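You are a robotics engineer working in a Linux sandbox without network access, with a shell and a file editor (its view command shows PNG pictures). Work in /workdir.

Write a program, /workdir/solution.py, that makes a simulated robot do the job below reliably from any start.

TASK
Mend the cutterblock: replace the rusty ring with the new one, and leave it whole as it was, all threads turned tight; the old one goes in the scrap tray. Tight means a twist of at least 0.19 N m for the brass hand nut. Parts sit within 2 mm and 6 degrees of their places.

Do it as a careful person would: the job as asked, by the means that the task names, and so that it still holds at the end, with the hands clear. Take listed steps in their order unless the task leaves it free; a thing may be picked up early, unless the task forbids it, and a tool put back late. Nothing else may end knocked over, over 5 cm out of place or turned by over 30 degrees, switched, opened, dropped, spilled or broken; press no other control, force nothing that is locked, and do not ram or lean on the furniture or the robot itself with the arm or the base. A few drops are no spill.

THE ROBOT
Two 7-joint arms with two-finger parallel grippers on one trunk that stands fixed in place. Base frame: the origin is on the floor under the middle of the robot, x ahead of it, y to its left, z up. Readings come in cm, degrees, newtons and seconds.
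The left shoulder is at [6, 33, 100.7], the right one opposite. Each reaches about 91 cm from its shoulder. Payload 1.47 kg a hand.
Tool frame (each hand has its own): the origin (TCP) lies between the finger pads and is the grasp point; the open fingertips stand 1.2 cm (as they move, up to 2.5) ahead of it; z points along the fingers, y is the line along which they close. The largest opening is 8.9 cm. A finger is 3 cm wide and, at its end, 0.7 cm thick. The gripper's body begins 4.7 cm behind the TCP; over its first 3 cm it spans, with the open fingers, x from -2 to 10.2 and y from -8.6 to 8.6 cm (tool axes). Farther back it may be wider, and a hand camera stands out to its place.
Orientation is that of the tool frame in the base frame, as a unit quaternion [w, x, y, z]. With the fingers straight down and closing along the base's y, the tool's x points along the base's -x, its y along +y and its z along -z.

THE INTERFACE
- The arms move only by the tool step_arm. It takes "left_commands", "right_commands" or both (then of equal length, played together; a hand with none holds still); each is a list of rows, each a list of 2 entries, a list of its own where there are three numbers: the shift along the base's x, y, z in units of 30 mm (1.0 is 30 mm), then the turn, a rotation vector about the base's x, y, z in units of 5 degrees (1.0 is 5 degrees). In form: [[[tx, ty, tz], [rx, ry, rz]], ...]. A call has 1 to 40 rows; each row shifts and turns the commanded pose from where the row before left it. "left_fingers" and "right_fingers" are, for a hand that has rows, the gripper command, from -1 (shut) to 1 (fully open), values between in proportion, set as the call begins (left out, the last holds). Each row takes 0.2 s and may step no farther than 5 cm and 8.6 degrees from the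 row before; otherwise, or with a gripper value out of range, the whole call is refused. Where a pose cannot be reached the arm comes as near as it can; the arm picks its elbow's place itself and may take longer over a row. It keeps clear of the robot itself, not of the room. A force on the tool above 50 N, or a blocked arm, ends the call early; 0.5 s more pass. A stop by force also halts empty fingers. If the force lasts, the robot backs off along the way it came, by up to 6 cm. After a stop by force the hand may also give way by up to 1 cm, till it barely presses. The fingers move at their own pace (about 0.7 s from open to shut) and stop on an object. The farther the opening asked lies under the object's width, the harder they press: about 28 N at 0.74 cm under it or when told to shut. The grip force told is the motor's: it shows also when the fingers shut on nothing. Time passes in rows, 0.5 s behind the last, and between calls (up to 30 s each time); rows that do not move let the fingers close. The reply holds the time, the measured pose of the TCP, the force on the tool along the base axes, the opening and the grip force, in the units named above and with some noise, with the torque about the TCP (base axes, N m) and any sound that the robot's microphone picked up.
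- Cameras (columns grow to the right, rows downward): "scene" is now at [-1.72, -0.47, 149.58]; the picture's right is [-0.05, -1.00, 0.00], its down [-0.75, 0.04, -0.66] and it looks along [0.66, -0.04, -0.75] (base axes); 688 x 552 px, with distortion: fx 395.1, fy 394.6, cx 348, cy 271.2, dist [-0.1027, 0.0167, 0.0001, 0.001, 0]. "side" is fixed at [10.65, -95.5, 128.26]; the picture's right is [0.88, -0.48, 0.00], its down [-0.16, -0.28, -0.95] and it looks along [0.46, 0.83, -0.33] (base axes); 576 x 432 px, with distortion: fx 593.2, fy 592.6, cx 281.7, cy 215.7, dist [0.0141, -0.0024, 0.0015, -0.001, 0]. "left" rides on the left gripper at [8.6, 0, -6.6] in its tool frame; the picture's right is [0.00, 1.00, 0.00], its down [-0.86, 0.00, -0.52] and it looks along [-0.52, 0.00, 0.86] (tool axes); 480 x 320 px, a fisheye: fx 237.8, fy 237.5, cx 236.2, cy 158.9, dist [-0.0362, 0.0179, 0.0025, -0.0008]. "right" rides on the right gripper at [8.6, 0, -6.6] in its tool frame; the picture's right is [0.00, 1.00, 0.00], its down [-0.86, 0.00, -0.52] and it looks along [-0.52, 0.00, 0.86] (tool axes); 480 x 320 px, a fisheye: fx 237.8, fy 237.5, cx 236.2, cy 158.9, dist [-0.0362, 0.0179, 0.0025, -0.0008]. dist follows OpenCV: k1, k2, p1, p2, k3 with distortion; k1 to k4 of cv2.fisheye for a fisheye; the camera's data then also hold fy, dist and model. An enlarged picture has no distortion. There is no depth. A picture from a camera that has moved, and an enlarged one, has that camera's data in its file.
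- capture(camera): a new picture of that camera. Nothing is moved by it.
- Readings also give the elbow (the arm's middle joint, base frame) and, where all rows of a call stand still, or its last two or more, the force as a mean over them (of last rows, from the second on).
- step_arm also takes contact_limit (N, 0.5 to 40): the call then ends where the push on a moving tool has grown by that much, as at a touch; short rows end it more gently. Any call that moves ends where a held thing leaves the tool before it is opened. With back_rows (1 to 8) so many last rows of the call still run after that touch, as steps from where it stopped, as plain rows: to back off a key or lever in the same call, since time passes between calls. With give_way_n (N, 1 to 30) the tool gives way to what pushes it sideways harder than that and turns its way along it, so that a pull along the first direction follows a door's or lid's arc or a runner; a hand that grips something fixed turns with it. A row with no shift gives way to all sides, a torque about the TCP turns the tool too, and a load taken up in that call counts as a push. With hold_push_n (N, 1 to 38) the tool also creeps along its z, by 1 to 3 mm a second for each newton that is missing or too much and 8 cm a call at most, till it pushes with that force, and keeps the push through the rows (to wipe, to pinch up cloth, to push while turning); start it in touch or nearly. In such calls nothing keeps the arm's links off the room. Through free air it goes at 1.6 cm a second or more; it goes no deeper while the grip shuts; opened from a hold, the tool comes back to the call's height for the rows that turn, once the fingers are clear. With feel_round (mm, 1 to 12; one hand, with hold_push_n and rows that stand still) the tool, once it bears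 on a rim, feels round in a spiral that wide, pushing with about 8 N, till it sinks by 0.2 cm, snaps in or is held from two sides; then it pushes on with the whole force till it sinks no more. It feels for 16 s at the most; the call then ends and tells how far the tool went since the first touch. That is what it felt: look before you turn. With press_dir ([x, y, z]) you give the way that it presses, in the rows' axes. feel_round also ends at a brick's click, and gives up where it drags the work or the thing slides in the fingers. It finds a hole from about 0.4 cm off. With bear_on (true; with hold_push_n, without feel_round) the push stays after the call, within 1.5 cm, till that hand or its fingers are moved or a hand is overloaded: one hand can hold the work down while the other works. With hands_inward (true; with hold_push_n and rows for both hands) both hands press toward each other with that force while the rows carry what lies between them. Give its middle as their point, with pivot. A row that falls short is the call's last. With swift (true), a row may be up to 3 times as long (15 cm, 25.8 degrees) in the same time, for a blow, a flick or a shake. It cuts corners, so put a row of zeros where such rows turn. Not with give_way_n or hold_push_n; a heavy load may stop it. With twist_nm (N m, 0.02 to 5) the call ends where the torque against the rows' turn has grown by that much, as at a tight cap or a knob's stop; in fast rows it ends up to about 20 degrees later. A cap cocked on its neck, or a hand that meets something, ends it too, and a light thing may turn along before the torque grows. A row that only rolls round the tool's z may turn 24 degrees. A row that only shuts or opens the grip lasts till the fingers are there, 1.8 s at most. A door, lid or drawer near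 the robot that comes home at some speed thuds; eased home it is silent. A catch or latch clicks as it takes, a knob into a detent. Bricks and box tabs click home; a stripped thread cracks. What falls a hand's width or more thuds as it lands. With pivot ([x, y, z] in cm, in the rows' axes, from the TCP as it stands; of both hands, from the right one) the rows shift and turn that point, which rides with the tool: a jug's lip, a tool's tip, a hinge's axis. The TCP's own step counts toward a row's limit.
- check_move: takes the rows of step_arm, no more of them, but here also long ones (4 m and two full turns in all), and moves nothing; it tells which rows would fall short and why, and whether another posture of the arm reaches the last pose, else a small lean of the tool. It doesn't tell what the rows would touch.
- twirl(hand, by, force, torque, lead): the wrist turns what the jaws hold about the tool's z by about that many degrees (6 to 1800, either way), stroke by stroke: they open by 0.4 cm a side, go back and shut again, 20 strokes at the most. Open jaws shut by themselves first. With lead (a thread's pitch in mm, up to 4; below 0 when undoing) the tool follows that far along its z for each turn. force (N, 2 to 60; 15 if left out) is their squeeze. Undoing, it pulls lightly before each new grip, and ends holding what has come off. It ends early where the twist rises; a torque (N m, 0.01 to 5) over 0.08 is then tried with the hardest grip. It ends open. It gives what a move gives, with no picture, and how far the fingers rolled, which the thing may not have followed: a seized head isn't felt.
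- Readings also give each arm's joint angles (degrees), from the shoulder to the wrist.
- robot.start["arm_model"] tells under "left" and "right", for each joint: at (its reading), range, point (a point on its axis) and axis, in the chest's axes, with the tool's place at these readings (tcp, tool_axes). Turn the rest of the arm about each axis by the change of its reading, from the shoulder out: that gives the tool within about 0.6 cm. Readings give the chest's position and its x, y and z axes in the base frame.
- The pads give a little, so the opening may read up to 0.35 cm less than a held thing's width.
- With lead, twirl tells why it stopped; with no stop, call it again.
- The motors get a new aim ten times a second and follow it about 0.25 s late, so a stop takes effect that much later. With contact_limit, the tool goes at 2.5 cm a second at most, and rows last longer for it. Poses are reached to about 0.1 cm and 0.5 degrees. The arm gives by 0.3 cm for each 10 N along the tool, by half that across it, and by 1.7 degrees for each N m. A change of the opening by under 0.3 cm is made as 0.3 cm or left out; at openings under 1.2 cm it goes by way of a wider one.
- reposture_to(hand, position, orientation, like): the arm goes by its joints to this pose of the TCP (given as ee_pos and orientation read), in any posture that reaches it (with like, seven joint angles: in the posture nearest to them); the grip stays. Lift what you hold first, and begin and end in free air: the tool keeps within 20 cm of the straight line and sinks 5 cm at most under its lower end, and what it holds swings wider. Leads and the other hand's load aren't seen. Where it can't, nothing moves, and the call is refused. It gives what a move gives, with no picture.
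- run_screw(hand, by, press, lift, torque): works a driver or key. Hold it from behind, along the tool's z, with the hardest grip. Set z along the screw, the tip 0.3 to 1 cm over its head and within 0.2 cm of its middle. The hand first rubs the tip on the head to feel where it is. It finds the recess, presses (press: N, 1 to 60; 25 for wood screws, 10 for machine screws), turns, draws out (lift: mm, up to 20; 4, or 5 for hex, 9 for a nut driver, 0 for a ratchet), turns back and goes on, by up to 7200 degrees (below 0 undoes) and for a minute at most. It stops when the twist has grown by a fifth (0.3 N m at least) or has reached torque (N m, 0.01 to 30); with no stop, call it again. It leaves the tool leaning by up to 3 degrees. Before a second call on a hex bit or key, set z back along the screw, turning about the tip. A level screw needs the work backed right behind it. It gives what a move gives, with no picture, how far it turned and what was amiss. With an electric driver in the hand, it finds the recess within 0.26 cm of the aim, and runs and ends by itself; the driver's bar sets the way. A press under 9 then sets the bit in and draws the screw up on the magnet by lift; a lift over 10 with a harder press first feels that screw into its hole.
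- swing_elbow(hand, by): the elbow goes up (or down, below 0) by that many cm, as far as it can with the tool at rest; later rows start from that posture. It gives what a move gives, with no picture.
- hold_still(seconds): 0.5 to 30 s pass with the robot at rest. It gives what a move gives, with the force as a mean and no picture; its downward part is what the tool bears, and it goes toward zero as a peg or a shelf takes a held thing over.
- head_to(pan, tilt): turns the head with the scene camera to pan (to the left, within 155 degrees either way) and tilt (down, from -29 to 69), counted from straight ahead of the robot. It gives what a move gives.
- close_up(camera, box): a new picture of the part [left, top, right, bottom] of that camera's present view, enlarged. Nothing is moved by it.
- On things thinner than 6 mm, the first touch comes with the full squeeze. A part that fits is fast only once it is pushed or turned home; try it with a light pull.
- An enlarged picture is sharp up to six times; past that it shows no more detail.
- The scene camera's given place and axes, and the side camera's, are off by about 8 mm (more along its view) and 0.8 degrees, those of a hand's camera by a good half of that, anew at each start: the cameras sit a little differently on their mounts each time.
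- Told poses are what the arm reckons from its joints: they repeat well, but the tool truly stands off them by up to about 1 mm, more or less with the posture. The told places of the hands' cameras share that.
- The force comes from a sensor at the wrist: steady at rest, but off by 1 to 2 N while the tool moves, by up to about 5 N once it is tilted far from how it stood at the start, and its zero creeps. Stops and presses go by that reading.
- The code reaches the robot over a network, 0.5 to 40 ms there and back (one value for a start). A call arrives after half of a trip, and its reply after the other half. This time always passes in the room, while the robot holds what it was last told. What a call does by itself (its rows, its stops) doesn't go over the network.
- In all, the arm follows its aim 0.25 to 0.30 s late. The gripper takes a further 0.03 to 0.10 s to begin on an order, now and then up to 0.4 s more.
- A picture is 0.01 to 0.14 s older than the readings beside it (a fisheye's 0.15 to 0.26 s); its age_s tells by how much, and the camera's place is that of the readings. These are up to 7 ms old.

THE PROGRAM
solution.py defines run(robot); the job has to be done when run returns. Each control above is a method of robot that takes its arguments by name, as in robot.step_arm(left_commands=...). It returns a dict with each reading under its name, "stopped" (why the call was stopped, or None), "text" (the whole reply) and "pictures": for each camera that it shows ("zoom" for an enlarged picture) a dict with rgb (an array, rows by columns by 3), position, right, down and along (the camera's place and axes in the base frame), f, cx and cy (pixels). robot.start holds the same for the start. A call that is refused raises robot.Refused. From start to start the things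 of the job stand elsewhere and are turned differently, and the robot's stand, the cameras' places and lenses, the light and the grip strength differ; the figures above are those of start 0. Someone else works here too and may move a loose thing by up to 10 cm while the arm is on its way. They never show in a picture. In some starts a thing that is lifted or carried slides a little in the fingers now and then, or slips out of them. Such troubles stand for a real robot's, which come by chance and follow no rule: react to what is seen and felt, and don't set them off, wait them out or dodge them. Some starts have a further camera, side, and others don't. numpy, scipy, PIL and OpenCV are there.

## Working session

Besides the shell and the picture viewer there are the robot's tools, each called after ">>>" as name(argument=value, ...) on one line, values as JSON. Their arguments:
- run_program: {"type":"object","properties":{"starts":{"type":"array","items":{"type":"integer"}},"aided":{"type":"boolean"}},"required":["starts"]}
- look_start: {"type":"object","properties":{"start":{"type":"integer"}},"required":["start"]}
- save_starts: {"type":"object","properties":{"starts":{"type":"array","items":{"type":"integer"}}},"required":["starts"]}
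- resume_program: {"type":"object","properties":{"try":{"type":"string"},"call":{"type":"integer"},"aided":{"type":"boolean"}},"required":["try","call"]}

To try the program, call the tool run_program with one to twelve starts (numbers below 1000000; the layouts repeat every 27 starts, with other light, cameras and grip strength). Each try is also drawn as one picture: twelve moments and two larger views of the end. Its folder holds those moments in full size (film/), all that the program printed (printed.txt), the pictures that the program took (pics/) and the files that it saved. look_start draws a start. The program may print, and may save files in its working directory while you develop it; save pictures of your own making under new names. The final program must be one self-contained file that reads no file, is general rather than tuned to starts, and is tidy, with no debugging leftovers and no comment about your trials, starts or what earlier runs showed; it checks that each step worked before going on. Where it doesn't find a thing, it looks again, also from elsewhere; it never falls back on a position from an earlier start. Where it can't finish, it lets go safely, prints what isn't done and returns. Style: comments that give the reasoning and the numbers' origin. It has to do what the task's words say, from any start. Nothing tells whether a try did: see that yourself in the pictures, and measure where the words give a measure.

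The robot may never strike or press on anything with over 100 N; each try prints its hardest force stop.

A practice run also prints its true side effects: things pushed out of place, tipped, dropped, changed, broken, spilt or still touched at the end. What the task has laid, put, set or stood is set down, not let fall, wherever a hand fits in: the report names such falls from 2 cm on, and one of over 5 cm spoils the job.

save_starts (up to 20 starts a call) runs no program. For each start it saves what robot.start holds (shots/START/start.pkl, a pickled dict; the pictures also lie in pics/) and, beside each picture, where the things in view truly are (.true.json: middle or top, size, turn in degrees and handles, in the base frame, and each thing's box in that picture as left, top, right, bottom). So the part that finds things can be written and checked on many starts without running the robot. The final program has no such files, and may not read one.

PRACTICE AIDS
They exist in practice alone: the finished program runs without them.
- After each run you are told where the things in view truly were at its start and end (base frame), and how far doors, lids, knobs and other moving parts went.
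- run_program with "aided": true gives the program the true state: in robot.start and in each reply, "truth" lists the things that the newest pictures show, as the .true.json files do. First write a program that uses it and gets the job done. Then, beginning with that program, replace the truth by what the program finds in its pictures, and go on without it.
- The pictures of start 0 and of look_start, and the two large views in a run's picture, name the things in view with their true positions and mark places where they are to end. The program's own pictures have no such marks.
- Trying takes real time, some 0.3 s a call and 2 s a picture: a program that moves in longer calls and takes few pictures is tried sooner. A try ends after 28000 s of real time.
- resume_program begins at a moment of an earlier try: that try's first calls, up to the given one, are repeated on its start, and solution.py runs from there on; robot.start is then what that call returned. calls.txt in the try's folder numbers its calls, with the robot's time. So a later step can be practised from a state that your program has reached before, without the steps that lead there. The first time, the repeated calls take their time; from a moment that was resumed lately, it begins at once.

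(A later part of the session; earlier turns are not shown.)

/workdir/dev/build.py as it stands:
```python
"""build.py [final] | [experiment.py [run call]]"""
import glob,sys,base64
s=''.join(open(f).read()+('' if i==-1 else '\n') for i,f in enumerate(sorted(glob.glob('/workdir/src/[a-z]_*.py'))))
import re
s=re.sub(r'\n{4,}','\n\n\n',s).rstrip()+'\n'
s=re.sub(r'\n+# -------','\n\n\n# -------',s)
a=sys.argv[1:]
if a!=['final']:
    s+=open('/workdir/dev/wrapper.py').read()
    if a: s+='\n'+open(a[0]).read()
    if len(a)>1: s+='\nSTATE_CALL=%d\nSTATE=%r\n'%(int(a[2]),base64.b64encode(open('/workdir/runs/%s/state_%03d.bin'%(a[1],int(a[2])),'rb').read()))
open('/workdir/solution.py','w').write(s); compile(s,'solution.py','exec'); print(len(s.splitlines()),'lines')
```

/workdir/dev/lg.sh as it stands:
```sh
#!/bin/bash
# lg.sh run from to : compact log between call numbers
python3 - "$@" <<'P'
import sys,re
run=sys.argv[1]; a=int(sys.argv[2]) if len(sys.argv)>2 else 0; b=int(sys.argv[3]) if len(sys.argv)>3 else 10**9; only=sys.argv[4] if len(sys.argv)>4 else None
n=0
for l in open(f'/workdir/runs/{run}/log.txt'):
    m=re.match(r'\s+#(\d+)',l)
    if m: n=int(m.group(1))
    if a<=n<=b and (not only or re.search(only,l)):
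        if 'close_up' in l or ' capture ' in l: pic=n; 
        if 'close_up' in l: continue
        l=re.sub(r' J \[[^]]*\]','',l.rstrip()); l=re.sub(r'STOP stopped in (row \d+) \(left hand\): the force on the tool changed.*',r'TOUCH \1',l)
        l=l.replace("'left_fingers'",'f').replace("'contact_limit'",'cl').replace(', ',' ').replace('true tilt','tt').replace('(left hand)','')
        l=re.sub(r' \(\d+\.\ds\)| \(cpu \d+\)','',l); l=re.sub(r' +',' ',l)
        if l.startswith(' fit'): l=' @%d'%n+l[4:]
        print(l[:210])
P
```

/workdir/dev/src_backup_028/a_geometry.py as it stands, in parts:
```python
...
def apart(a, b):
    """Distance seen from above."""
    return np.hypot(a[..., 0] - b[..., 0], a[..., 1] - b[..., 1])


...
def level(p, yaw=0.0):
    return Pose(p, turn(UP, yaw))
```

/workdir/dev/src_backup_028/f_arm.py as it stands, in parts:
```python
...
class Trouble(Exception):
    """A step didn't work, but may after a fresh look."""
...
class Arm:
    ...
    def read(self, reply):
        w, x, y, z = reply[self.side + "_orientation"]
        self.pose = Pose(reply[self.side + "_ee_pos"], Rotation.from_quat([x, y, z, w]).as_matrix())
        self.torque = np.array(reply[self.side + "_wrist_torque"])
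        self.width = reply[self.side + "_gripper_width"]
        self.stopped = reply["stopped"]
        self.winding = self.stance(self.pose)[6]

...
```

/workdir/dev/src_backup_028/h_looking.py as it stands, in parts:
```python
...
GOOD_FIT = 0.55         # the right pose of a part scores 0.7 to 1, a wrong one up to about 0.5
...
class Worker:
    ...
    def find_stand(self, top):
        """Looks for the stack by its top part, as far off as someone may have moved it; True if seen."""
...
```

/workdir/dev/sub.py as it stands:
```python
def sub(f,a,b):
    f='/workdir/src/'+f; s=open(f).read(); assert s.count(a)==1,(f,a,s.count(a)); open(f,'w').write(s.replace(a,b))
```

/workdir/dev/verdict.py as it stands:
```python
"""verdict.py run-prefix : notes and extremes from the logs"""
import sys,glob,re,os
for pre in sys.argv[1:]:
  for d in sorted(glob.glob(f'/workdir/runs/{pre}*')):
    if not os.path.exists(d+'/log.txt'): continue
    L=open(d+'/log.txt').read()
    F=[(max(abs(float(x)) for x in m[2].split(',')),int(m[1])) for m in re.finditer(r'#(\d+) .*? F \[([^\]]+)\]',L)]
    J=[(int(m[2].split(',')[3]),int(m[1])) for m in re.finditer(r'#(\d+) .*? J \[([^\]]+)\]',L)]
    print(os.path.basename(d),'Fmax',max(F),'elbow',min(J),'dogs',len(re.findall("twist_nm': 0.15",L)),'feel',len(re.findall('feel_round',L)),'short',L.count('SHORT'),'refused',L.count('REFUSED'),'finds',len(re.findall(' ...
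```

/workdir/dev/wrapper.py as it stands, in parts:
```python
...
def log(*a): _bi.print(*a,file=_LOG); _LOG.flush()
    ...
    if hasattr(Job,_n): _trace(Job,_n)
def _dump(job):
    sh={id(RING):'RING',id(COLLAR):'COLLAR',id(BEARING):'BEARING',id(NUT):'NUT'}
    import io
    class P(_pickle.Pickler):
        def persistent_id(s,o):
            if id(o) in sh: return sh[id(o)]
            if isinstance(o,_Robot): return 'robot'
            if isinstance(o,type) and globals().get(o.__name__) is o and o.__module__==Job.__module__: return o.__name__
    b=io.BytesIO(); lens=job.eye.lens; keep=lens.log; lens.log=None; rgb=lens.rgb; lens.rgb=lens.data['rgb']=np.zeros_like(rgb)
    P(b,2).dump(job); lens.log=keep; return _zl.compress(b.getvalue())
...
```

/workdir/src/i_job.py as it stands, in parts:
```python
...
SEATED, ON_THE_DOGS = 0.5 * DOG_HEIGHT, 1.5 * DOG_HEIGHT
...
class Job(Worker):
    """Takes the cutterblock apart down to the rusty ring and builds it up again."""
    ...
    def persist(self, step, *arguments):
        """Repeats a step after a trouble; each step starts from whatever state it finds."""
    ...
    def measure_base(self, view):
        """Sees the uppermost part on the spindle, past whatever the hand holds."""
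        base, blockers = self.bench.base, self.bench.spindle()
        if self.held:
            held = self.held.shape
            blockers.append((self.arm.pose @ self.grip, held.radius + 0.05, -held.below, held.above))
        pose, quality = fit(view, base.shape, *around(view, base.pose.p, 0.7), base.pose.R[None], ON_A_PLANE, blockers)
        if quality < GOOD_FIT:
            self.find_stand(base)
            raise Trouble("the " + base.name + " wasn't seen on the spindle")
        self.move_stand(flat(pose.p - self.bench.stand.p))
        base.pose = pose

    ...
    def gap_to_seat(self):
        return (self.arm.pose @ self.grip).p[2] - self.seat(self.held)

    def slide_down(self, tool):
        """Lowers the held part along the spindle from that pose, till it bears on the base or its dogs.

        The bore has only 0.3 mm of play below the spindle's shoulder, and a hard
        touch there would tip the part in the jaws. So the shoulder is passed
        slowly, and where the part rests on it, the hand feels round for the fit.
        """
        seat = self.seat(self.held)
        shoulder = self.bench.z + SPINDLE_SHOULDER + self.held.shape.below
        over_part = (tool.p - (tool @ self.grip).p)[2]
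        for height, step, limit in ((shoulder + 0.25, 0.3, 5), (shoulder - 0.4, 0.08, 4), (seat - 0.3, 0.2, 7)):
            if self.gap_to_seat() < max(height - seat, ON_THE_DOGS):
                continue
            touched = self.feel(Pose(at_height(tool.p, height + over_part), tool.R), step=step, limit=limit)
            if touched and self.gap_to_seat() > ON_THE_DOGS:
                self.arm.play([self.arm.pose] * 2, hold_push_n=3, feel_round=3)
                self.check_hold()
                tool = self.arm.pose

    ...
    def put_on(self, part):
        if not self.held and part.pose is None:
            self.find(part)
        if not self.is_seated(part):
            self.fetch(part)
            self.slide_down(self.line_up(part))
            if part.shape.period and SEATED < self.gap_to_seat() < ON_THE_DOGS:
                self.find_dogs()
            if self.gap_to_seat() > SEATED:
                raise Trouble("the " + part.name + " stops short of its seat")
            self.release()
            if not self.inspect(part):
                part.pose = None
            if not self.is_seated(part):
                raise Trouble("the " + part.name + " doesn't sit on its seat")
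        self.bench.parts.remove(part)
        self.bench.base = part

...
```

```bash
cd /workdir && cat > /tmp/ed.py <<'E'
exec(open('/workdir/dev/sub.py').read())
sub('i_job.py','''        if quality < GOOD_FIT:
            self.find_stand(base)
''','''        # The black collar's rim hardly shows against the ring under it, so less will do just where it should be.
        if quality < GOOD_FIT - 0.1 * (apart(pose.p, base.pose.p) < 0.25):
            self.find_stand(base)
''')
sub('i_job.py','(seat - 0.3, 0.2, 7)','(seat - 1.0, 0.2, 7)')
sub('i_job.py','''            if self.gap_to_seat() > SEATED:
                raise Trouble("the " + part.name + " stops short of its seat")
''','''            if not -ON_THE_DOGS < self.gap_to_seat() < SEATED:
                raise Trouble("the " + part.name + " doesn't bear on its seat")
''')
s=open('/workdir/dev/wrapper.py').read()
if '_gap' not in s:
    s=s.replace("def _dump(job):","_sd=Job.slide_down\ndef _gap(s,t):\n    _sd(s,t); log('      gap %.2f'%s.gap_to_seat(),s.held.name)\nJob.slide_down=_gap\ndef _dump(job):")
    open('/workdir/dev/wrapper.py','w').write(s)
E
python3 /tmp/ed.py && cat > dev/e_jam.py <<'E'
def experiment(job):
    nut=job.args[0]; nut.pose=level([69.58,16.92,89.44],-170.4); job.nut_height=88.4
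    job.persist(job.park,nut)
E
python3 dev/build.py dev/e_jam.py 028_start47 30
```

```text
2012 lines
```

>>> resume_program(try="028_start47", call=94, aided=true)

```text
start 47: the program ran to its end; ended at 182 s after 28 calls; force stops 0; side effects: none; picture: runs/030_start47/film.png
truly, at the start (base frame, cm): ring middle [69.5, 17.0, 77.1], turned -70.0 degrees; ring middle [69.5, 17.0, 78.5], turned -50.0 degrees; ring middle [69.5, 17.0, 79.9], turned -30.0 degrees; ring middle [69.5, 17.0, 81.3], turned -10.0 degrees; ring middle [75.9, 0.3, 74.9], turned 77.0 degrees; ring middle [69.5, 17.0, 84.1], turned 30.0 degrees; top collar middle [69.5, 17.0, 85.2], turned 50.0 degrees; guide bearing middle [69.5, 17.0, 86.5], turned -90.0 degrees; brass hand nut middle [69.5, 17.0, 88.1], turned -90.0 degrees; rusty ring middle [69.5, 17.0, 82.7], turned 10.0 degrees; scrap tray top [59.6, -10.6, 74.4], turned -77.0 degrees; scrap tray middle [59.6, -10.6, 75.2], turned -77.0 degrees
truly, at the end (base frame, cm): ring middle [69.5, 17.0, 77.1], turned -70.0 degrees; ring middle [69.5, 17.0, 78.5], turned -50.0 degrees; ring middle [69.5, 17.0, 79.9], turned -30.0 degrees; ring middle [69.5, 17.0, 81.3], turned -10.0 degrees; ring middle [75.9, 0.3, 74.9], turned 77.0 degrees; ring middle [69.5, 17.0, 84.1], turned 30.0 degrees; top collar middle [69.5, 17.0, 85.2], turned 50.0 degrees; guide bearing middle [69.5, 17.0, 86.5], turned -89.0 degrees; brass hand nut middle [67.1, 34.9, 74.8], turned -89.0 degrees; rusty ring middle [69.5, 17.0, 82.7], turned 10.0 degrees; scrap tray top [59.6, -10.6, 74.4], turned -77.0 degrees; setting stand middle [69.5, 17.0, 81.2], turned -90.0 degrees; grooved post middle [58.5, -55.5, 82.3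], turned -90.0 degrees; leaflet middle [101.5, 8.5, 87.3], turned -91.0 degrees; grooved post middle [58.5, -60.5, 82.3], turned 0.0 degrees
calls 58 robot 182 s real 67 s cpu 2 s
```

```bash
cd /workdir && python3 dev/build.py
```

```text
2005 lines
```

>>> run_program(starts=[41,47,71,101,102,103,104,105,106,107,108,109], aided=true)

```text
start 41: the program ran to its end; ended at 543 s after 344 calls; force stops 0; side effects: none; picture: runs/031_start41/film.png
truly, at the start (base frame, cm): ring middle [74.5, 22.0, 77.1], turned -70.0 degrees; ring middle [74.5, 22.0, 78.5], turned -50.0 degrees; ring middle [74.5, 22.0, 79.9], turned -30.0 degrees; ring middle [74.5, 22.0, 81.3], turned -10.0 degrees; ring middle [68.6, 7.6, 74.9], turned 164.0 degrees; ring middle [74.5, 22.0, 84.1], turned 30.0 degrees; top collar middle [74.5, 22.0, 85.2], turned 50.0 degrees; guide bearing middle [74.5, 22.0, 86.5], turned -90.0 degrees; brass hand nut middle [74.5, 22.0, 88.1], turned -90.0 degrees; rusty ring middle [74.5, 22.0, 82.7], turned 10.0 degrees; scrap tray top [74.9, -6.3, 74.4], turned -73.0 degrees
truly, at the end (base frame, cm): ring middle [74.5, 22.0, 77.1], turned -70.0 degrees; ring middle [74.5, 22.0, 78.5], turned -50.0 degrees; ring middle [74.5, 22.0, 79.9], turned -30.0 degrees; ring middle [74.5, 22.0, 81.3], turned -10.0 degrees; ring middle [74.5, 22.0, 82.7], turned -170.0 degrees; ring middle [74.5, 22.0, 84.1], turned 30.0 degrees; top collar middle [74.5, 22.0, 85.2], turned 49.0 degrees; guide bearing middle [74.5, 22.0, 86.5], turned -95.0 degrees; brass hand nut middle [74.5, 22.0, 88.2], turned 67.0 degrees; rusty ring middle [74.8, -6.5, 75.3], turned -10.0 degrees; scrap tray top [74.9, -6.3, 74.4], turned -73.0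 degrees; setting stand middle [74.5, 22.0, 81.2], turned -90.0 degrees; grooved post middle [63.5, -50.5, 82.3], turned -90.0 degrees
[344 543s] The cutterblock is mended.
calls 344 robot 543 s real 642 s cpu 55 s

start 47: the program ran to its end; ended at 667 s after 398 calls; force stops 0; side effects: none; picture: runs/031_start47/film.png
truly, at the start (base frame, cm): ring middle [69.5, 17.0, 77.1], turned -70.0 degrees; ring middle [69.5, 17.0, 78.5], turned -50.0 degrees; ring middle [69.5, 17.0, 79.9], turned -30.0 degrees; ring middle [69.5, 17.0, 81.3], turned -10.0 degrees; ring middle [75.9, 0.3, 74.9], turned 77.0 degrees; ring middle [69.5, 17.0, 84.1], turned 30.0 degrees; top collar middle [69.5, 17.0, 85.2], turned 50.0 degrees; guide bearing middle [69.5, 17.0, 86.5], turned -90.0 degrees; brass hand nut middle [69.5, 17.0, 88.1], turned -90.0 degrees; rusty ring middle [69.5, 17.0, 82.7], turned 10.0 degrees; scrap tray top [59.6, -10.6, 74.4], turned -77.0 degrees; scrap tray middle [59.6, -10.6, 75.2], turned -77.0 degrees
truly, at the end (base frame, cm): ring middle [69.5, 17.0, 77.1], turned -69.0 degrees; ring middle [69.5, 17.0, 78.5], turned -49.0 degrees; ring middle [69.5, 17.0, 79.9], turned -28.0 degrees; ring middle [69.5, 17.0, 81.3], turned -7.0 degrees; ring middle [69.5, 17.0, 82.7], turned 12.0 degrees; ring middle [69.5, 17.0, 84.1], turned -149.0 degrees; top collar middle [69.5, 17.0, 85.2], turned 51.0 degrees; guide bearing middle [69.5, 17.0, 86.5], turned -89.0 degrees; brass hand nut middle [69.5, 17.0, 88.2], turned 6.0 degrees; rusty ring middle [60.0, -10.4, 75.3], turned -34.0 degrees; scrap tray top [59.6, -10.6, 74.4], turned -77.0 degrees; setting stand middle [69.5, 17.0, 81.2], turned -90.0 degrees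; grooved post middle [58.5, -55.5, 82.3], turned -90.0 degrees; grooved post middle [58.5, -60.5, 82.3], turned 0.0 degrees
[239 370s] Trying again: the ring slipped out of the fingers
[276 438s] Trying again: the collar slipped out of the fingers
[398 667s] The cutterblock is mended.
calls 398 robot 667 s real 834 s cpu 78 s

start 71: the program ran to its end; ended at 604 s after 368 calls; force stops 0; side effects: none; picture: runs/031_start71/film.png
truly, at the start (base frame, cm): ring middle [74.5, 22.0, 77.1], turned -70.0 degrees; ring middle [74.5, 22.0, 78.5], turned -50.0 degrees; ring middle [74.5, 22.0, 79.9], turned -30.0 degrees; ring middle [74.5, 22.0, 81.3], turned -10.0 degrees; ring middle [61.6, 11.4, 74.9], turned 136.0 degrees; ring middle [74.5, 22.0, 84.1], turned 30.0 degrees; top collar middle [74.5, 22.0, 85.2], turned 50.0 degrees; guide bearing middle [74.5, 22.0, 86.5], turned -90.0 degrees; brass hand nut middle [74.5, 22.0, 88.1], turned -90.0 degrees; rusty ring middle [74.5, 22.0, 82.7], turned 10.0 degrees; scrap tray top [73.2, -3.0, 74.4], turned -78.0 degrees
truly, at the end (base frame, cm): ring middle [74.5, 22.0, 77.1], turned -69.0 degrees; ring middle [74.5, 22.0, 78.5], turned -49.0 degrees; ring middle [74.5, 22.0, 79.9], turned -28.0 degrees; ring middle [74.5, 22.0, 81.3], turned -8.0 degrees; ring middle [74.5, 22.0, 82.7], turned -169.0 degrees; ring middle [74.5, 22.0, 84.1], turned 31.0 degrees; top collar middle [74.5, 22.0, 85.2], turned 50.0 degrees; guide bearing middle [74.5, 22.0, 86.5], turned -94.0 degrees; brass hand nut middle [74.5, 22.0, 88.2], turned 20.0 degrees; rusty ring middle [73.0, -2.5, 75.3], turned -8.0 degrees; scrap tray top [73.2, -3.0, 74.4], turned -78.0 degrees; setting stand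 middle [74.5, 22.0, 81.2], turned -90.0 degrees; grooved post middle [63.5, -50.5, 82.3], turned -90.0 degrees
[239 376s] Trying again: the collar slipped out of the fingers
[368 604s] The cutterblock is mended.
calls 368 robot 604 s real 720 s cpu 61 s

start 101: the program ran to its end; ended at 602 s after 372 calls; force stops 0; side effects: none; picture: runs/031_start101/film.png
truly, at the start (base frame, cm): ring middle [69.5, 17.0, 77.1], turned -70.0 degrees; ring middle [69.5, 17.0, 78.5], turned -50.0 degrees; ring middle [69.5, 17.0, 79.9], turned -30.0 degrees; ring middle [69.5, 17.0, 81.3], turned -10.0 degrees; ring middle [75.9, 0.3, 74.9], turned 77.0 degrees; ring middle [69.5, 17.0, 84.1], turned 30.0 degrees; top collar middle [69.5, 17.0, 85.2], turned 50.0 degrees; guide bearing middle [69.5, 17.0, 86.5], turned -90.0 degrees; brass hand nut middle [69.5, 17.0, 88.1], turned -90.0 degrees; rusty ring middle [69.5, 17.0, 82.7], turned 10.0 degrees; scrap tray top [59.6, -10.6, 74.4], turned -77.0 degrees; scrap tray middle [59.6, -10.6, 75.2], turned -77.0 degrees; setting stand middle [69.5, 17.0, 81.2], turned -90.0 degrees
truly, at the end (base frame, cm): ring middle [69.5, 17.0, 77.1], turned -70.0 degrees; ring middle [69.5, 17.0, 78.5], turned -49.0 degrees; ring middle [69.5, 17.0, 79.9], turned -29.0 degrees; ring middle [69.5, 17.0, 81.3], turned -9.0 degrees; ring middle [69.5, 17.0, 82.7], turned -169.0 degrees; ring middle [69.5, 17.0, 84.1], turned 30.0 degrees; top collar middle [69.5, 17.0, 85.2], turned 50.0 degrees; guide bearing middle [69.5, 17.0, 86.5], turned -92.0 degrees; brass hand nut middle [69.5, 17.0, 88.2], turned 52.0 degrees; rusty ring middle [59.9, -10.2, 75.3], turned -34.0 degrees; scrap tray top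 [59.6, -10.6, 74.4], turned -77.0 degrees; setting stand middle [69.5, 17.0, 81.2], turned -90.0 degrees; grooved post middle [58.5, -55.5, 82.3], turned -90.0 degrees; grooved post middle [58.5, -60.5, 82.3], turned 0.0 degrees
[204 307s] Trying again: the new ring slipped out of the fingers
[372 602s] The cutterblock is mended.
calls 372 robot 602 s real 728 s cpu 65 s

start 102: the program ran to its end; ended at 549 s after 350 calls; force stops 0; side effects: none; picture: runs/031_start102/film.png
truly, at the start (base frame, cm): ring middle [69.5, 22.0, 77.1], turned -70.0 degrees; ring middle [69.5, 22.0, 78.5], turned -50.0 degrees; ring middle [69.5, 22.0, 79.9], turned -30.0 degrees; ring middle [69.5, 22.0, 81.3], turned -10.0 degrees; ring middle [55.7, -1.5, 74.9], turned -89.0 degrees; ring middle [69.5, 22.0, 84.1], turned 30.0 degrees; top collar middle [69.5, 22.0, 85.2], turned 50.0 degrees; guide bearing middle [69.5, 22.0, 86.5], turned -90.0 degrees; brass hand nut middle [69.5, 22.0, 88.1], turned -90.0 degrees; rusty ring middle [69.5, 22.0, 82.7], turned 10.0 degrees; scrap tray top [69.2, 0.2, 74.4], turned -17.0 degrees; scrap tray middle [69.2, 0.2, 75.2], turned -17.0 degrees
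truly, at the end (base frame, cm): ring middle [69.5, 22.0, 77.1], turned -69.0 degrees; ring middle [69.5, 22.0, 78.5], turned -49.0 degrees; ring middle [69.5, 22.0, 79.9], turned -28.0 degrees; ring middle [69.5, 22.0, 81.3], turned -8.0 degrees; ring middle [69.5, 22.0, 82.7], turned -168.0 degrees; ring middle [69.5, 22.0, 84.1], turned 31.0 degrees; top collar middle [69.5, 22.0, 85.2], turned 50.0 degrees; guide bearing middle [69.5, 22.0, 86.5], turned -95.0 degrees; brass hand nut middle [69.5, 22.0, 88.2], turned 148.0 degrees; rusty ring middle [69.1, 0.6, 75.3], turned 23.0 degrees; scrap tray top [69.2, 0.2, 74.4], turned -17.0 degrees; setting stand middle [69.5, 22.0, 81.2], turned -90.0 degrees; grooved post middle [58.5, -50.5, 82.3], turned -90.0 degrees; grooved post middle [58.5, -55.5, 82.3], turned 0.0 degrees; grooved post middle [58.5, -60.5, 82.3], turned 90.0 degrees
[350 549s] The cutterblock is mended.
calls 350 robot 549 s real 654 s cpu 61 s

start 103: the program ran to its end; ended at 591 s after 365 calls; force stops 0; side effects: none; picture: runs/031_start103/film.png
truly, at the start (base frame, cm): ring middle [69.5, 22.0, 77.1], turned -70.0 degrees; ring middle [69.5, 22.0, 78.5], turned -50.0 degrees; ring middle [69.5, 22.0, 79.9], turned -30.0 degrees; ring middle [69.5, 22.0, 81.3], turned -10.0 degrees; ring middle [69.8, 6.3, 74.9], turned 73.0 degrees; ring middle [69.5, 22.0, 84.1], turned 30.0 degrees; top collar middle [69.5, 22.0, 85.2], turned 50.0 degrees; guide bearing middle [69.5, 22.0, 86.5], turned -90.0 degrees; brass hand nut middle [69.5, 22.0, 88.1], turned -90.0 degrees; rusty ring middle [69.5, 22.0, 82.7], turned 10.0 degrees; scrap tray top [57.9, -5.4, 74.4], turned -101.0 degrees; scrap tray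 middle [57.9, -5.4, 75.2], turned -101.0 degrees
truly, at the end (base frame, cm): ring middle [69.5, 22.0, 77.1], turned -69.0 degrees; ring middle [69.5, 22.0, 78.5], turned -49.0 degrees; ring middle [69.5, 22.0, 79.9], turned -29.0 degrees; ring middle [69.5, 22.0, 81.3], turned -9.0 degrees; ring middle [69.6, 22.0, 82.7], turned 11.0 degrees; ring middle [69.5, 22.0, 84.1], turned 32.0 degrees; top collar middle [69.5, 22.0, 85.2], turned 53.0 degrees; guide bearing middle [69.5, 22.0, 86.5], turned -98.0 degrees; brass hand nut middle [69.5, 22.0, 88.2], turned 47.0 degrees; rusty ring middle [58.1, -5.2, 75.3], turned -61.0 degrees; scrap tray top [57.9, -5.4, 74.4], turned -101.0 degrees; setting stand middle [69.5, 22.0, 81.2], turned -90.0 degrees; grooved post middle [58.5, -50.5, 82.3], turned -90.0 degrees; grooved post middle [58.5, -55.5, 82.3], turned 0.0 degrees; grooved post middle [58.5, -60.5, 82.3], turned 90.0 degrees
[219 333s] Trying again: the ring slipped out of the fingers
[365 591s] The cutterblock is mended.
calls 365 robot 591 s real 705 s cpu 63 s

start 104: the program ran to its end; ended at 528 s after 342 calls; force stops 0; side effects: none; picture: runs/031_start104/film.png
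truly, at the start (base frame, cm): ring middle [69.5, 22.0, 77.1], turned -70.0 degrees; ring middle [69.5, 22.0, 78.5], turned -50.0 degrees; ring middle [69.5, 22.0, 79.9], turned -30.0 degrees; ring middle [69.5, 22.0, 81.3], turned -10.0 degrees; ring middle [56.0, 8.5, 74.9], turned 3.0 degrees; ring middle [69.5, 22.0, 84.1], turned 30.0 degrees; top collar middle [69.5, 22.0, 85.2], turned 50.0 degrees; guide bearing middle [69.5, 22.0, 86.5], turned -90.0 degrees; brass hand nut middle [69.5, 22.0, 88.1], turned -90.0 degrees; rusty ring middle [69.5, 22.0, 82.7], turned 10.0 degrees; scrap tray top [70.5, 2.1, 74.4], turned -134.0 degrees
truly, at the end (base frame, cm): ring middle [69.5, 22.0, 77.1], turned -70.0 degrees; ring middle [69.5, 22.0, 78.5], turned -50.0 degrees; ring middle [69.5, 22.0, 79.9], turned -30.0 degrees; ring middle [69.5, 22.0, 81.3], turned -10.0 degrees; ring middle [69.5, 22.0, 82.7], turned 10.0 degrees; ring middle [69.5, 22.0, 84.1], turned 30.0 degrees; top collar middle [69.5, 22.0, 85.2], turned 51.0 degrees; guide bearing middle [69.5, 22.0, 86.5], turned -81.0 degrees; brass hand nut middle [69.5, 22.0, 88.2], turned 67.0 degrees; rusty ring middle [70.4, 2.1, 75.3], turned -6.0 degrees; scrap tray top [70.5, 2.1, 74.4], turned -134.0 degrees; setting stand middle [69.5, 22.0, 81.2], turned -90.0 degrees; grooved post middle [58.5, -50.5, 82.3], turned -90.0 degrees; grooved post middle [58.5, -55.5, 82.3], turned 0.0 degrees; grooved post middle [58.5, -60.5, 82.3], turned 90.0 degrees
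[342 528s] The cutterblock is mended.
calls 342 robot 528 s real 643 s cpu 55 s

start 105: the program ran to its end; ended at 538 s after 345 calls; force stops 0; side effects: none; picture: runs/031_start105/film.png
truly, at the start (base frame, cm): ring middle [69.5, 12.0, 77.1], turned -70.0 degrees; ring middle [69.5, 12.0, 78.5], turned -50.0 degrees; ring middle [69.5, 12.0, 79.9], turned -30.0 degrees; ring middle [69.5, 12.0, 81.3], turned -10.0 degrees; ring middle [63.1, -3.1, 74.9], turned -116.0 degrees; ring middle [69.5, 12.0, 84.1], turned 30.0 degrees; top collar middle [69.5, 12.0, 85.2], turned 50.0 degrees; guide bearing middle [69.5, 12.0, 86.5], turned -90.0 degrees; brass hand nut middle [69.5, 12.0, 88.1], turned -90.0 degrees; rusty ring middle [69.5, 12.0, 82.7], turned 10.0 degrees; scrap tray top [66.4, -18.2, 74.4], turned -96.0 degrees; setting stand middle [69.5, 12.0, 81.2], turned -90.0 degrees
truly, at the end (base frame, cm): ring middle [69.5, 12.0, 77.1], turned -70.0 degrees; ring middle [69.5, 12.0, 78.5], turned -50.0 degrees; ring middle [69.5, 12.0, 79.9], turned -30.0 degrees; ring middle [69.5, 12.0, 81.3], turned -10.0 degrees; ring middle [69.5, 12.0, 82.7], turned -170.0 degrees; ring middle [69.5, 12.0, 84.1], turned 30.0 degrees; top collar middle [69.5, 12.0, 85.2], turned 49.0 degrees; guide bearing middle [69.5, 12.0, 86.5], turned -94.0 degrees; brass hand nut middle [69.5, 12.0, 88.2], turned 137.0 degrees; rusty ring middle [66.3, -17.6, 75.3], turned -20.0 degrees; scrap tray top [66.4, -18.2, 74.4], turned -96.0 degrees; grooved post middle [58.5, -60.5, 82.3], turned -90.0 degrees; setting stand middle [69.5, 12.0, 81.2], turned -90.0 degrees
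[345 538s] The cutterblock is mended.
calls 345 robot 538 s real 640 s cpu 55 s

start 106: the program ran to its end; ended at 567 s after 353 calls; force stops 0; side effects: none; picture: runs/031_start106/film.png
truly, at the start (base frame, cm): ring middle [74.5, 22.0, 77.1], turned -70.0 degrees; ring middle [74.5, 22.0, 78.5], turned -50.0 degrees; ring middle [74.5, 22.0, 79.9], turned -30.0 degrees; ring middle [74.5, 22.0, 81.3], turned -10.0 degrees; ring middle [70.7, 6.6, 74.9], turned 125.0 degrees; ring middle [74.5, 22.0, 84.1], turned 30.0 degrees; top collar middle [74.5, 22.0, 85.2], turned 50.0 degrees; guide bearing middle [74.5, 22.0, 86.5], turned -90.0 degrees; brass hand nut middle [74.5, 22.0, 88.1], turned -90.0 degrees; rusty ring middle [74.5, 22.0, 82.7], turned 10.0 degrees; scrap tray top [81.3, -8.2, 74.4], turned -83.0 degrees
truly, at the end (base frame, cm): ring middle [74.5, 22.0, 77.1], turned -70.0 degrees; ring middle [74.5, 22.0, 78.5], turned -50.0 degrees; ring middle [74.5, 22.0, 79.9], turned -29.0 degrees; ring middle [74.5, 22.0, 81.3], turned -9.0 degrees; ring middle [74.5, 22.0, 82.7], turned -170.0 degrees; ring middle [74.5, 22.0, 84.1], turned 30.0 degrees; top collar middle [74.5, 22.0, 85.2], turned 49.0 degrees; guide bearing middle [74.5, 22.0, 86.5], turned -95.0 degrees; brass hand nut middle [74.5, 22.0, 88.2], turned 140.0 degrees; rusty ring middle [81.1, -8.7, 75.3], turned -22.0 degrees; scrap tray top [81.3, -8.2, 74.4], turned -83.0 degrees; setting stand middle [74.5, 22.0, 81.2], turned -90.0 degrees; grooved post middle [63.5, -50.5, 82.3], turned -90.0 degrees
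[353 567s] The cutterblock is mended.
calls 353 robot 567 s real 682 s cpu 62 s

start 107: the program ran to its end; ended at 547 s after 344 calls; force stops 0; side effects: none; picture: runs/031_start107/film.png
truly, at the start (base frame, cm): ring middle [74.5, 22.0, 77.1], turned -70.0 degrees; ring middle [74.5, 22.0, 78.5], turned -50.0 degrees; ring middle [74.5, 22.0, 79.9], turned -30.0 degrees; ring middle [74.5, 22.0, 81.3], turned -10.0 degrees; ring middle [70.4, 5.0, 74.9], turned -15.0 degrees; ring middle [74.5, 22.0, 84.1], turned 30.0 degrees; top collar middle [74.5, 22.0, 85.2], turned 50.0 degrees; guide bearing middle [74.5, 22.0, 86.5], turned -90.0 degrees; brass hand nut middle [74.5, 22.0, 88.1], turned -90.0 degrees; rusty ring middle [74.5, 22.0, 82.7], turned 10.0 degrees; scrap tray top [71.0, -11.7, 74.4], turned -103.0 degrees; setting stand middle [74.5, 22.0, 81.2], turned -90.0 degrees
truly, at the end (base frame, cm): ring middle [74.5, 22.0, 77.1], turned -70.0 degrees; ring middle [74.5, 22.0, 78.5], turned -50.0 degrees; ring middle [74.5, 22.0, 79.9], turned -30.0 degrees; ring middle [74.5, 22.0, 81.3], turned -10.0 degrees; ring middle [74.5, 22.1, 82.7], turned 11.0 degrees; ring middle [74.5, 22.0, 84.1], turned 31.0 degrees; top collar middle [74.5, 22.0, 85.2], turned 51.0 degrees; guide bearing middle [74.5, 22.0, 86.5], turned -94.0 degrees; brass hand nut middle [74.5, 22.0, 88.2], turned 58.0 degrees; rusty ring middle [70.6, -11.6, 75.3], turned -15.0 degrees; scrap tray top [71.0, -11.7, 74.4], turned -103.0 degrees; setting stand middle [74.5, 22.0, 81.2], turned -90.0 degrees; grooved post middle [63.5, -50.5, 82.3], turned -90.0 degrees
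[344 547s] The cutterblock is mended.
calls 344 robot 547 s real 640 s cpu 58 s

start 108: the program ran to its end; ended at 549 s after 342 calls; force stops 0; side effects: none; picture: runs/031_start108/film.png
truly, at the start (base frame, cm): ring middle [69.5, 17.0, 77.1], turned -70.0 degrees; ring middle [69.5, 17.0, 78.5], turned -50.0 degrees; ring middle [69.5, 17.0, 79.9], turned -30.0 degrees; ring middle [69.5, 17.0, 81.3], turned -10.0 degrees; ring middle [60.5, 2.2, 74.9], turned 75.0 degrees; ring middle [69.5, 17.0, 84.1], turned 30.0 degrees; top collar middle [69.5, 17.0, 85.2], turned 50.0 degrees; guide bearing middle [69.5, 17.0, 86.5], turned -90.0 degrees; brass hand nut middle [69.5, 17.0, 88.1], turned -90.0 degrees; rusty ring middle [69.5, 17.0, 82.7], turned 10.0 degrees; scrap tray top [63.0, -11.3, 74.4], turned -111.0 degrees; scrap tray middle [63.0, -11.3, 75.2], turned -111.0 degrees
truly, at the end (base frame, cm): ring middle [69.5, 17.0, 77.1], turned -70.0 degrees; ring middle [69.5, 17.0, 78.5], turned -50.0 degrees; ring middle [69.5, 17.0, 79.9], turned -30.0 degrees; ring middle [69.5, 17.0, 81.3], turned -10.0 degrees; ring middle [69.5, 17.0, 82.7], turned 11.0 degrees; ring middle [69.5, 17.0, 84.1], turned 30.0 degrees; top collar middle [69.5, 17.0, 85.2], turned 50.0 degrees; guide bearing middle [69.5, 17.0, 86.5], turned -90.0 degrees; brass hand nut middle [69.5, 17.0, 88.2], turned 44.0 degrees; rusty ring middle [63.2, -10.9, 75.3], turned -18.0 degrees; scrap tray top [63.0, -11.3, 74.4], turned -111.0 degrees; setting stand middle [69.5, 17.0, 81.2], turned -90.0 degrees; grooved post middle [58.5, -55.5, 82.3], turned -90.0 degrees; grooved post middle [58.5, -60.5, 82.3], turned 0.0 degrees
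[342 549s] The cutterblock is mended.
calls 342 robot 549 s real 669 s cpu 53 s

start 109: the program ran to its end; ended at 584 s after 357 calls; force stops 0; side effects: none; picture: runs/031_start109/film.png
truly, at the start (base frame, cm): ring middle [69.5, 12.0, 77.1], turned -70.0 degrees; ring middle [69.5, 12.0, 78.5], turned -50.0 degrees; ring middle [69.5, 12.0, 79.9], turned -30.0 degrees; ring middle [69.5, 12.0, 81.3], turned -10.0 degrees; ring middle [57.1, 7.3, 74.9], turned 83.0 degrees; ring middle [69.5, 12.0, 84.1], turned 30.0 degrees; top collar middle [69.5, 12.0, 85.2], turned 50.0 degrees; guide bearing middle [69.5, 12.0, 86.5], turned -90.0 degrees; brass hand nut middle [69.5, 12.0, 88.1], turned -90.0 degrees; rusty ring middle [69.5, 12.0, 82.7], turned 10.0 degrees; scrap tray top [59.3, -9.2, 74.4], turned -118.0 degrees; scrap tray middle [59.3, -9.2, 75.2], turned -118.0 degrees
truly, at the end (base frame, cm): ring middle [69.5, 12.0, 77.1], turned -70.0 degrees; ring middle [69.5, 12.0, 78.5], turned -50.0 degrees; ring middle [69.5, 12.0, 79.9], turned -29.0 degrees; ring middle [69.5, 12.0, 81.3], turned -9.0 degrees; ring middle [69.5, 12.0, 82.7], turned 11.0 degrees; ring middle [69.5, 12.0, 84.1], turned 30.0 degrees; top collar middle [69.5, 12.0, 85.2], turned 49.0 degrees; guide bearing middle [69.5, 12.0, 86.5], turned -94.0 degrees; brass hand nut middle [69.5, 12.0, 88.2], turned 137.0 degrees; rusty ring middle [59.5, -9.1, 75.3], turned -78.0 degrees; scrap tray top [59.3, -9.2, 74.4], turned -118.0 degrees; grooved post middle [58.5, -60.5, 82.3], turned -90.0 degrees; setting stand middle [69.5, 12.0, 81.2], turned -90.0 degrees
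[357 584s] The cutterblock is mended.
calls 357 robot 584 s real 727 s cpu 62 s
```

```bash
cd /workdir && python3 dev/verdict.py 031; python3 dev/stats.py 031; grep -h "gap " runs/031*/log.txt | awk '{print $2}' | sort -n | uniq -c | tr '\n' ';'; echo; for x in "47 234 262" "47 272 300" ; do set -- $x; echo "=== $1"; bash dev/lg.sh 031_start$1 $2 $3 | cut -c1-200; done
```

```text
031_start101 Fmax (5.1, 354) elbow (36, 193) dogs 1 feel 1 short 0 refused 0 finds 2
031_start102 Fmax (4.5, 248) elbow (54, 186) dogs 2 feel 0 short 0 refused 0 finds 1
031_start103 Fmax (6.4, 245) elbow (57, 192) dogs 2 feel 2 short 0 refused 0 finds 2
031_start104 Fmax (5.0, 326) elbow (57, 183) dogs 0 feel 0 short 0 refused 0 finds 1
031_start105 Fmax (3.6, 285) elbow (50, 182) dogs 0 feel 1 short 0 refused 0 finds 1
031_start106 Fmax (5.1, 338) elbow (37, 17) dogs 2 feel 1 short 0 refused 0 finds 2
031_start107 Fmax (5.1, 50) elbow (39, 32) dogs 0 feel 0 short 0 refused 0 finds 1
031_start108 Fmax (4.6, 312) elbow (58, 6) dogs 0 feel 1 short 0 refused 0 finds 1
031_start109 Fmax (5.9, 317) elbow (57, 11) dogs 2 feel 1 short 0 refused 0 finds 2
031_start41 Fmax (4.3, 79) elbow (35, 89) dogs 0 feel 0 short 0 refused 0 finds 1
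031_start47 Fmax (7.4, 386) elbow (37, 188) dogs 4 feel 0 short 0 refused 0 finds 3
031_start71 Fmax (4.8, 352) elbow (28, 17) dogs 4 feel 1 short 0 refused 0 finds 2
LOW 031_start101 288 measure_base collar q 0.68
WRONG 031_start103 224 find_on_spindle ring q 0.56 [ 0.02 -0.11  0.33] tilt 17/0 dy 0.6
LOW 031_start105 198 measure_base ring q 0.68
LOW 031_start105 201 measure_base ring q 0.68
LOW 031_start105 241 measure_base ring q 0.68
LOW 031_start107 261 measure_base collar q 0.68
LOW 031_start47 219 measure_grip ring q 0.68
LOW 031_start47 219 measure_base ring q 0.67
LOW 031_start47 222 measure_base ring q 0.66
LOW 031_start47 230 inspect ring q 0.67
examine          collar   n=  2 q min 0.83 med 0.86 max err [ 0.02  0.12  0.11  0.41 70.01]
examine          ring     n= 30 q min 0.80 med 0.87 max err [0.22 0.28 0.17 1.5  1.2 ]
inspect          bearing  n= 36 q min 0.94 med 0.96 max err [0.14 0.17 0.08 0.45 0.  ]
inspect          collar   n= 38 q min 0.77 med 0.86 max err [ 0.13  0.17  0.11  0.53 67.66]
inspect          nut      n=192 q min 0.86 med 0.96 max err [0.15 0.19 0.12 0.68 0.79]
inspect          ring     n= 88 q min 0.67 med 0.83 max err [0.19 0.18 0.08 1.33 0.75]
measure_base     bearing  n= 12 q min 0.96 med 0.97 max err [0.12 0.16 0.03 0.   0.  ]
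measure_base     collar   n= 12 q min 0.68 med 0.79 max err [ 0.13  0.17  0.03  0.   66.97]
measure_base     ring     n= 72 q min 0.66 med 0.81 max err [0.14 0.19 0.03 0.   0.81]
measure_grip     bearing  n= 24 q min 0.93 med 0.95 max err [0.16 0.19 0.11 0.61 0.  ]
measure_grip     collar   n= 24 q min 0.80 med 0.88 max err [ 0.16  0.2   0.12  0.76 67.73]
measure_grip     nut      n= 24 q min 0.89 med 0.94 max err [0.15 0.19 0.08 0.72 0.7 ]
measure_grip     ring     n= 64 q min 0.68 med 0.82 max err [0.13 0.19 0.1  0.97 0.65]
measure_stand    nut      n= 48 q min 0.90 med 0.95 max err [0.8  0.7  1.17 0.   0.71]
      1 -0.06;      2 -0.05;      4 -0.04;      9 -0.03;      4 -0.02;      2 -0.01;      4 -0.00;      1 0.00;      4 0.01;      5 0.02;      2 0.03;      1 0.04;      1 0.06;      1 0.07;      2 0.24;      2 0.27;      2 0.35;      1 0.37;
=== 47
 @234 inspect ring q 0.77 [58.02 41.5 74.7 ] yaw 74.7 tilt 0.2 | err [ 0.02 -0.1 0. ] yaw -0.3 tt 0 ring
 #236 365s 2 [58.05 41.52 79.87] F [-0.4 -0.2 -0.5] T [0.04 -0.05 0.01] w 7.13
 #237 367s 9 {cl: 6} [58.01 41.53 76.5] F [-0.2 -0.3 -0.2] T [0.04 -0.02 -0.01] w 7.13
 #238 369s 1 {f: -1.0} [58.02 41.54 76.5] F [0.2 -0.1 -0.3] T [0.0 0.01 0.0] w 5.81
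 #239 370s 3 {cl: 12} [58.05 41.48 78.09] F [-0.2 0.0 0.1] T [0.01 -0.03 0.01] w 0.0 STOP stopped in row 3 : the held thing left the tool; the commanded pose is now the measured one
!!!! Trying again: the ring slipped out of the fingers
BACK_OFF
 #240 372s 1 {f: 0.24} [58.09 41.48 78.09] F [-0.2 -0.1 -0.2] T [0.01 -0.03 0.01] w 5.52
 #241 372s 1 {cl: 12} [58.1 41.48 78.12] F [-0.2 -0.1 -0.3] T [0.01 -0.03 0.01] w 5.52
PUT_ON ring
FIND ring
 #242 376s 12 {f: 1.0} [58.1 40.99 100.97] F [-0.1 -0.1 -0.3] T [0.02 0.0 0.0] w 8.88
 #244 capture left []
 @246 examine ring q 0.80 [57.97 41.51 74.81] yaw 73.4 tilt 0.7 | err [0.07 0.01 0.11] yaw -0.6 tt 0 ring
 @246 examine ring q 0.80 [57.97 41.51 74.81] yaw 73.4 tilt 0.7 | err [0.07 0.01 0.11] yaw -0.6 tt 0 ring
PICK ring 0 False
 #248 391s 12 {f: 0.6} [57.96 41.64 79.92] F [0.0 -0.3 -0.1] T [0.04 0.0 0.01] w 7.08
 @250 inspect ring q 0.77 [57.98 41.48 74.67] yaw 73.5 tilt 0.4 | err [ 0.08 -0.02 -0.03] yaw -0.5 tt 0 ring
 #252 395s 2 [57.96 41.4 79.92] F [0.0 -0.1 -0.5] T [0.02 0.01 0.02] w 7.08
 #253 397s 9 {cl: 6} [57.93 41.48 76.37] F [-0.1 0.0 -0.1] T [0.0 -0.01 0.01] w 7.08
 #254 399s 1 {f: -1.0} [57.91 41.49 76.38] F [0.1 0.1 -0.2] T [-0.04 0.01 0.01] w 5.81
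 #255 400s 3 {cl: 12} [57.92 41.46 77.83] F [-0.2 0.1 -2.7] T [-0.02 -0.03 0.01] w 5.81
LINE_UP ring
 #256 406s 28 [69.57 17.04 91.91] F [0.1 -0.3 -2.7] T [0.05 0.02 0.0] w 5.81
 @258 measure_grip ring q 0.86 [69.6 16.92 90.21] yaw -130.2 tilt 0.1 | err [ 0.1 -0.08 0.01] yaw -0.2 tt 0 ring
 @258 measure_base ring q 0.75 [69.59 16.91 82.5 ] yaw 29.8 tilt 0.0 | err [ 0.09 -0.09 0. ] yaw -0.2 tt 0 ring
 #259 409s 2 [69.57 17.04 91.91] F [0.0 0.1 -2.4] T [-0.01 -0.01 0.01] w 5.81
 #260 412s 8 {cl: 5} [69.58 17.04 89.58] F [0.0 -0.1 -2.6] T [0.03 -0.02 0.01] w 5.81
 #261 414s 8 {cl: 4} [69.53 17.01 89.16] F [0.0 -0.3 -2.7] T [0.06 0.0 0.01] w 5.81
 #262 418s 23 {cl: 7} [69.55 17.02 85.57] F [-0.2 -0.1 -2.2] T [0.01 0.0 0.0] w 5.81 TOUCH row 21
 gap -0.03 ring
=== 47
 #272 431s 2 [56.73 4.47 80.03] F [0.2 0.1 -0.3] T [-0.02 0.03 0.0] w 6.31
 #273 433s 9 {cl: 6} [56.62 4.46 76.53] F [0.2 0.1 -0.3] T [0.0 0.02 0.0] w 6.31
 #274 435s 1 {f: -1.0} [56.59 4.47 76.58] F [-0.5 -0.1 -0.3] T [-0.02 0.0 -0.01] w 4.97
 #275 436s 3 {cl: 12} [56.63 4.5 78.04] F [0.2 0.0 -2.0] T [0.01 0.02 0.01] w 4.97
LINE_UP collar
 #276 438s 16 [60.47 8.22 84.67] F [-0.1 -0.2 -0.3] T [0.02 -0.01 0.0] w 0.0 STOP stopped in row 7 : the held thing left the tool; the commanded pose is now the measured one
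!!!! Trying again: the collar slipped out of the fingers
BACK_OFF
 #277 439s 1 {f: 0.24} [60.47 8.22 84.65] F [-0.1 -0.2 -0.2] T [0.03 -0.01 0.0] w 5.52
 #278 440s 1 {cl: 12} [60.47 8.22 84.65] F [-0.2 -0.3 -0.2] T [0.04 -0.04 0.0] w 5.52
PUT_ON collar
FIND collar
 #279 443s 10 {f: 1.0} [60.66 8.68 101.04] F [-0.2 -0.2 -0.3] T [0.03 -0.03 0.0] w 8.88
 #281 capture left []
 @283 examine collar q 0.83 [58.92 6.08 74.51] yaw -0.0 tilt 0.4 | err [ 0.02 -0.12 -0.09] yaw -35.0 tt 0 top collar
PICK collar 0 False
 #285 450s 12 {f: 0.42} [58.95 6.09 80.14] F [0.2 0.0 -0.2] T [0.0 0.02 0.01] w 6.29
 @287 inspect collar q 0.90 [58.95 6.08 74.54] yaw 0.3 tilt 0.2 | err [ 0.05 -0.12 -0.06] yaw -34.7 tt 0 top collar
 #289 454s 2 [59.03 6.1 80.01] F [-0.2 -0.2 -0.3] T [0.02 -0.03 0.01] w 6.29
 #290 456s 9 {cl: 6} [58.93 6.09 76.61] F [-0.2 -0.2 -0.1] T [0.02 -0.03 0.0] w 6.29
 #291 458s 1 {f: -1.0} [58.92 6.09 76.62] F [-0.2 0.2 -0.2] T [-0.01 0.0 0.0] w 4.97
 #292 459s 3 {cl: 12} [58.91 6.15 78.14] F [0.1 -0.1 -1.7] T [0.02 0.01 0.01] w 4.97
LINE_UP collar
 #293 465s 28 [69.6 16.85 92.09] F [0.1 -0.1 -2.0] T [0.01 0.01 0.02] w 4.97
 @295 measure_grip collar q 0.82 [69.67 16.78 90.01] yaw -130.0 tilt 0.5 | err [ 0.07 -0.02 -0.09] yaw -32.0 tt 0 top collar
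 @295 measure_base ring q 0.75 [69.59 16.94 83.9 ] yaw -129.7 tilt 0.0 | err [ 0.09 -0.06 0. ] yaw 0.3 tt 0 ring
 #296 468s 2 [69.57 17.06 92.2] F [0.0 0.0 -1.9] T [0.0 0.0 0.01] w 4.97
 #297 471s 8 {cl: 5} [69.45 17.08 89.95] F [0.2 -0.3 -1.6] T [0.03 0.04 0.01] w 4.97
 #298 473s 9 {cl: 4} [69.49 17.03 89.34] F [0.5 0.2 -1.8] T [0.05 -0.03 0.03] w 4.97
 #299 476s 16 {cl: 7} [69.5 17.05 87.63] F [-0.3 1.2 -0.3] T [0.08 -0.01 0.01] w 4.97 TOUCH row 12
 gap 0.35 collar
 #300 478s 5 {'hold_push_n': 5 'twist_nm': 0.15} [69.51 17.06 87.62] F [-2.6 2.6 3.9] T [0.01 0.07 0.06] w 4.97
```

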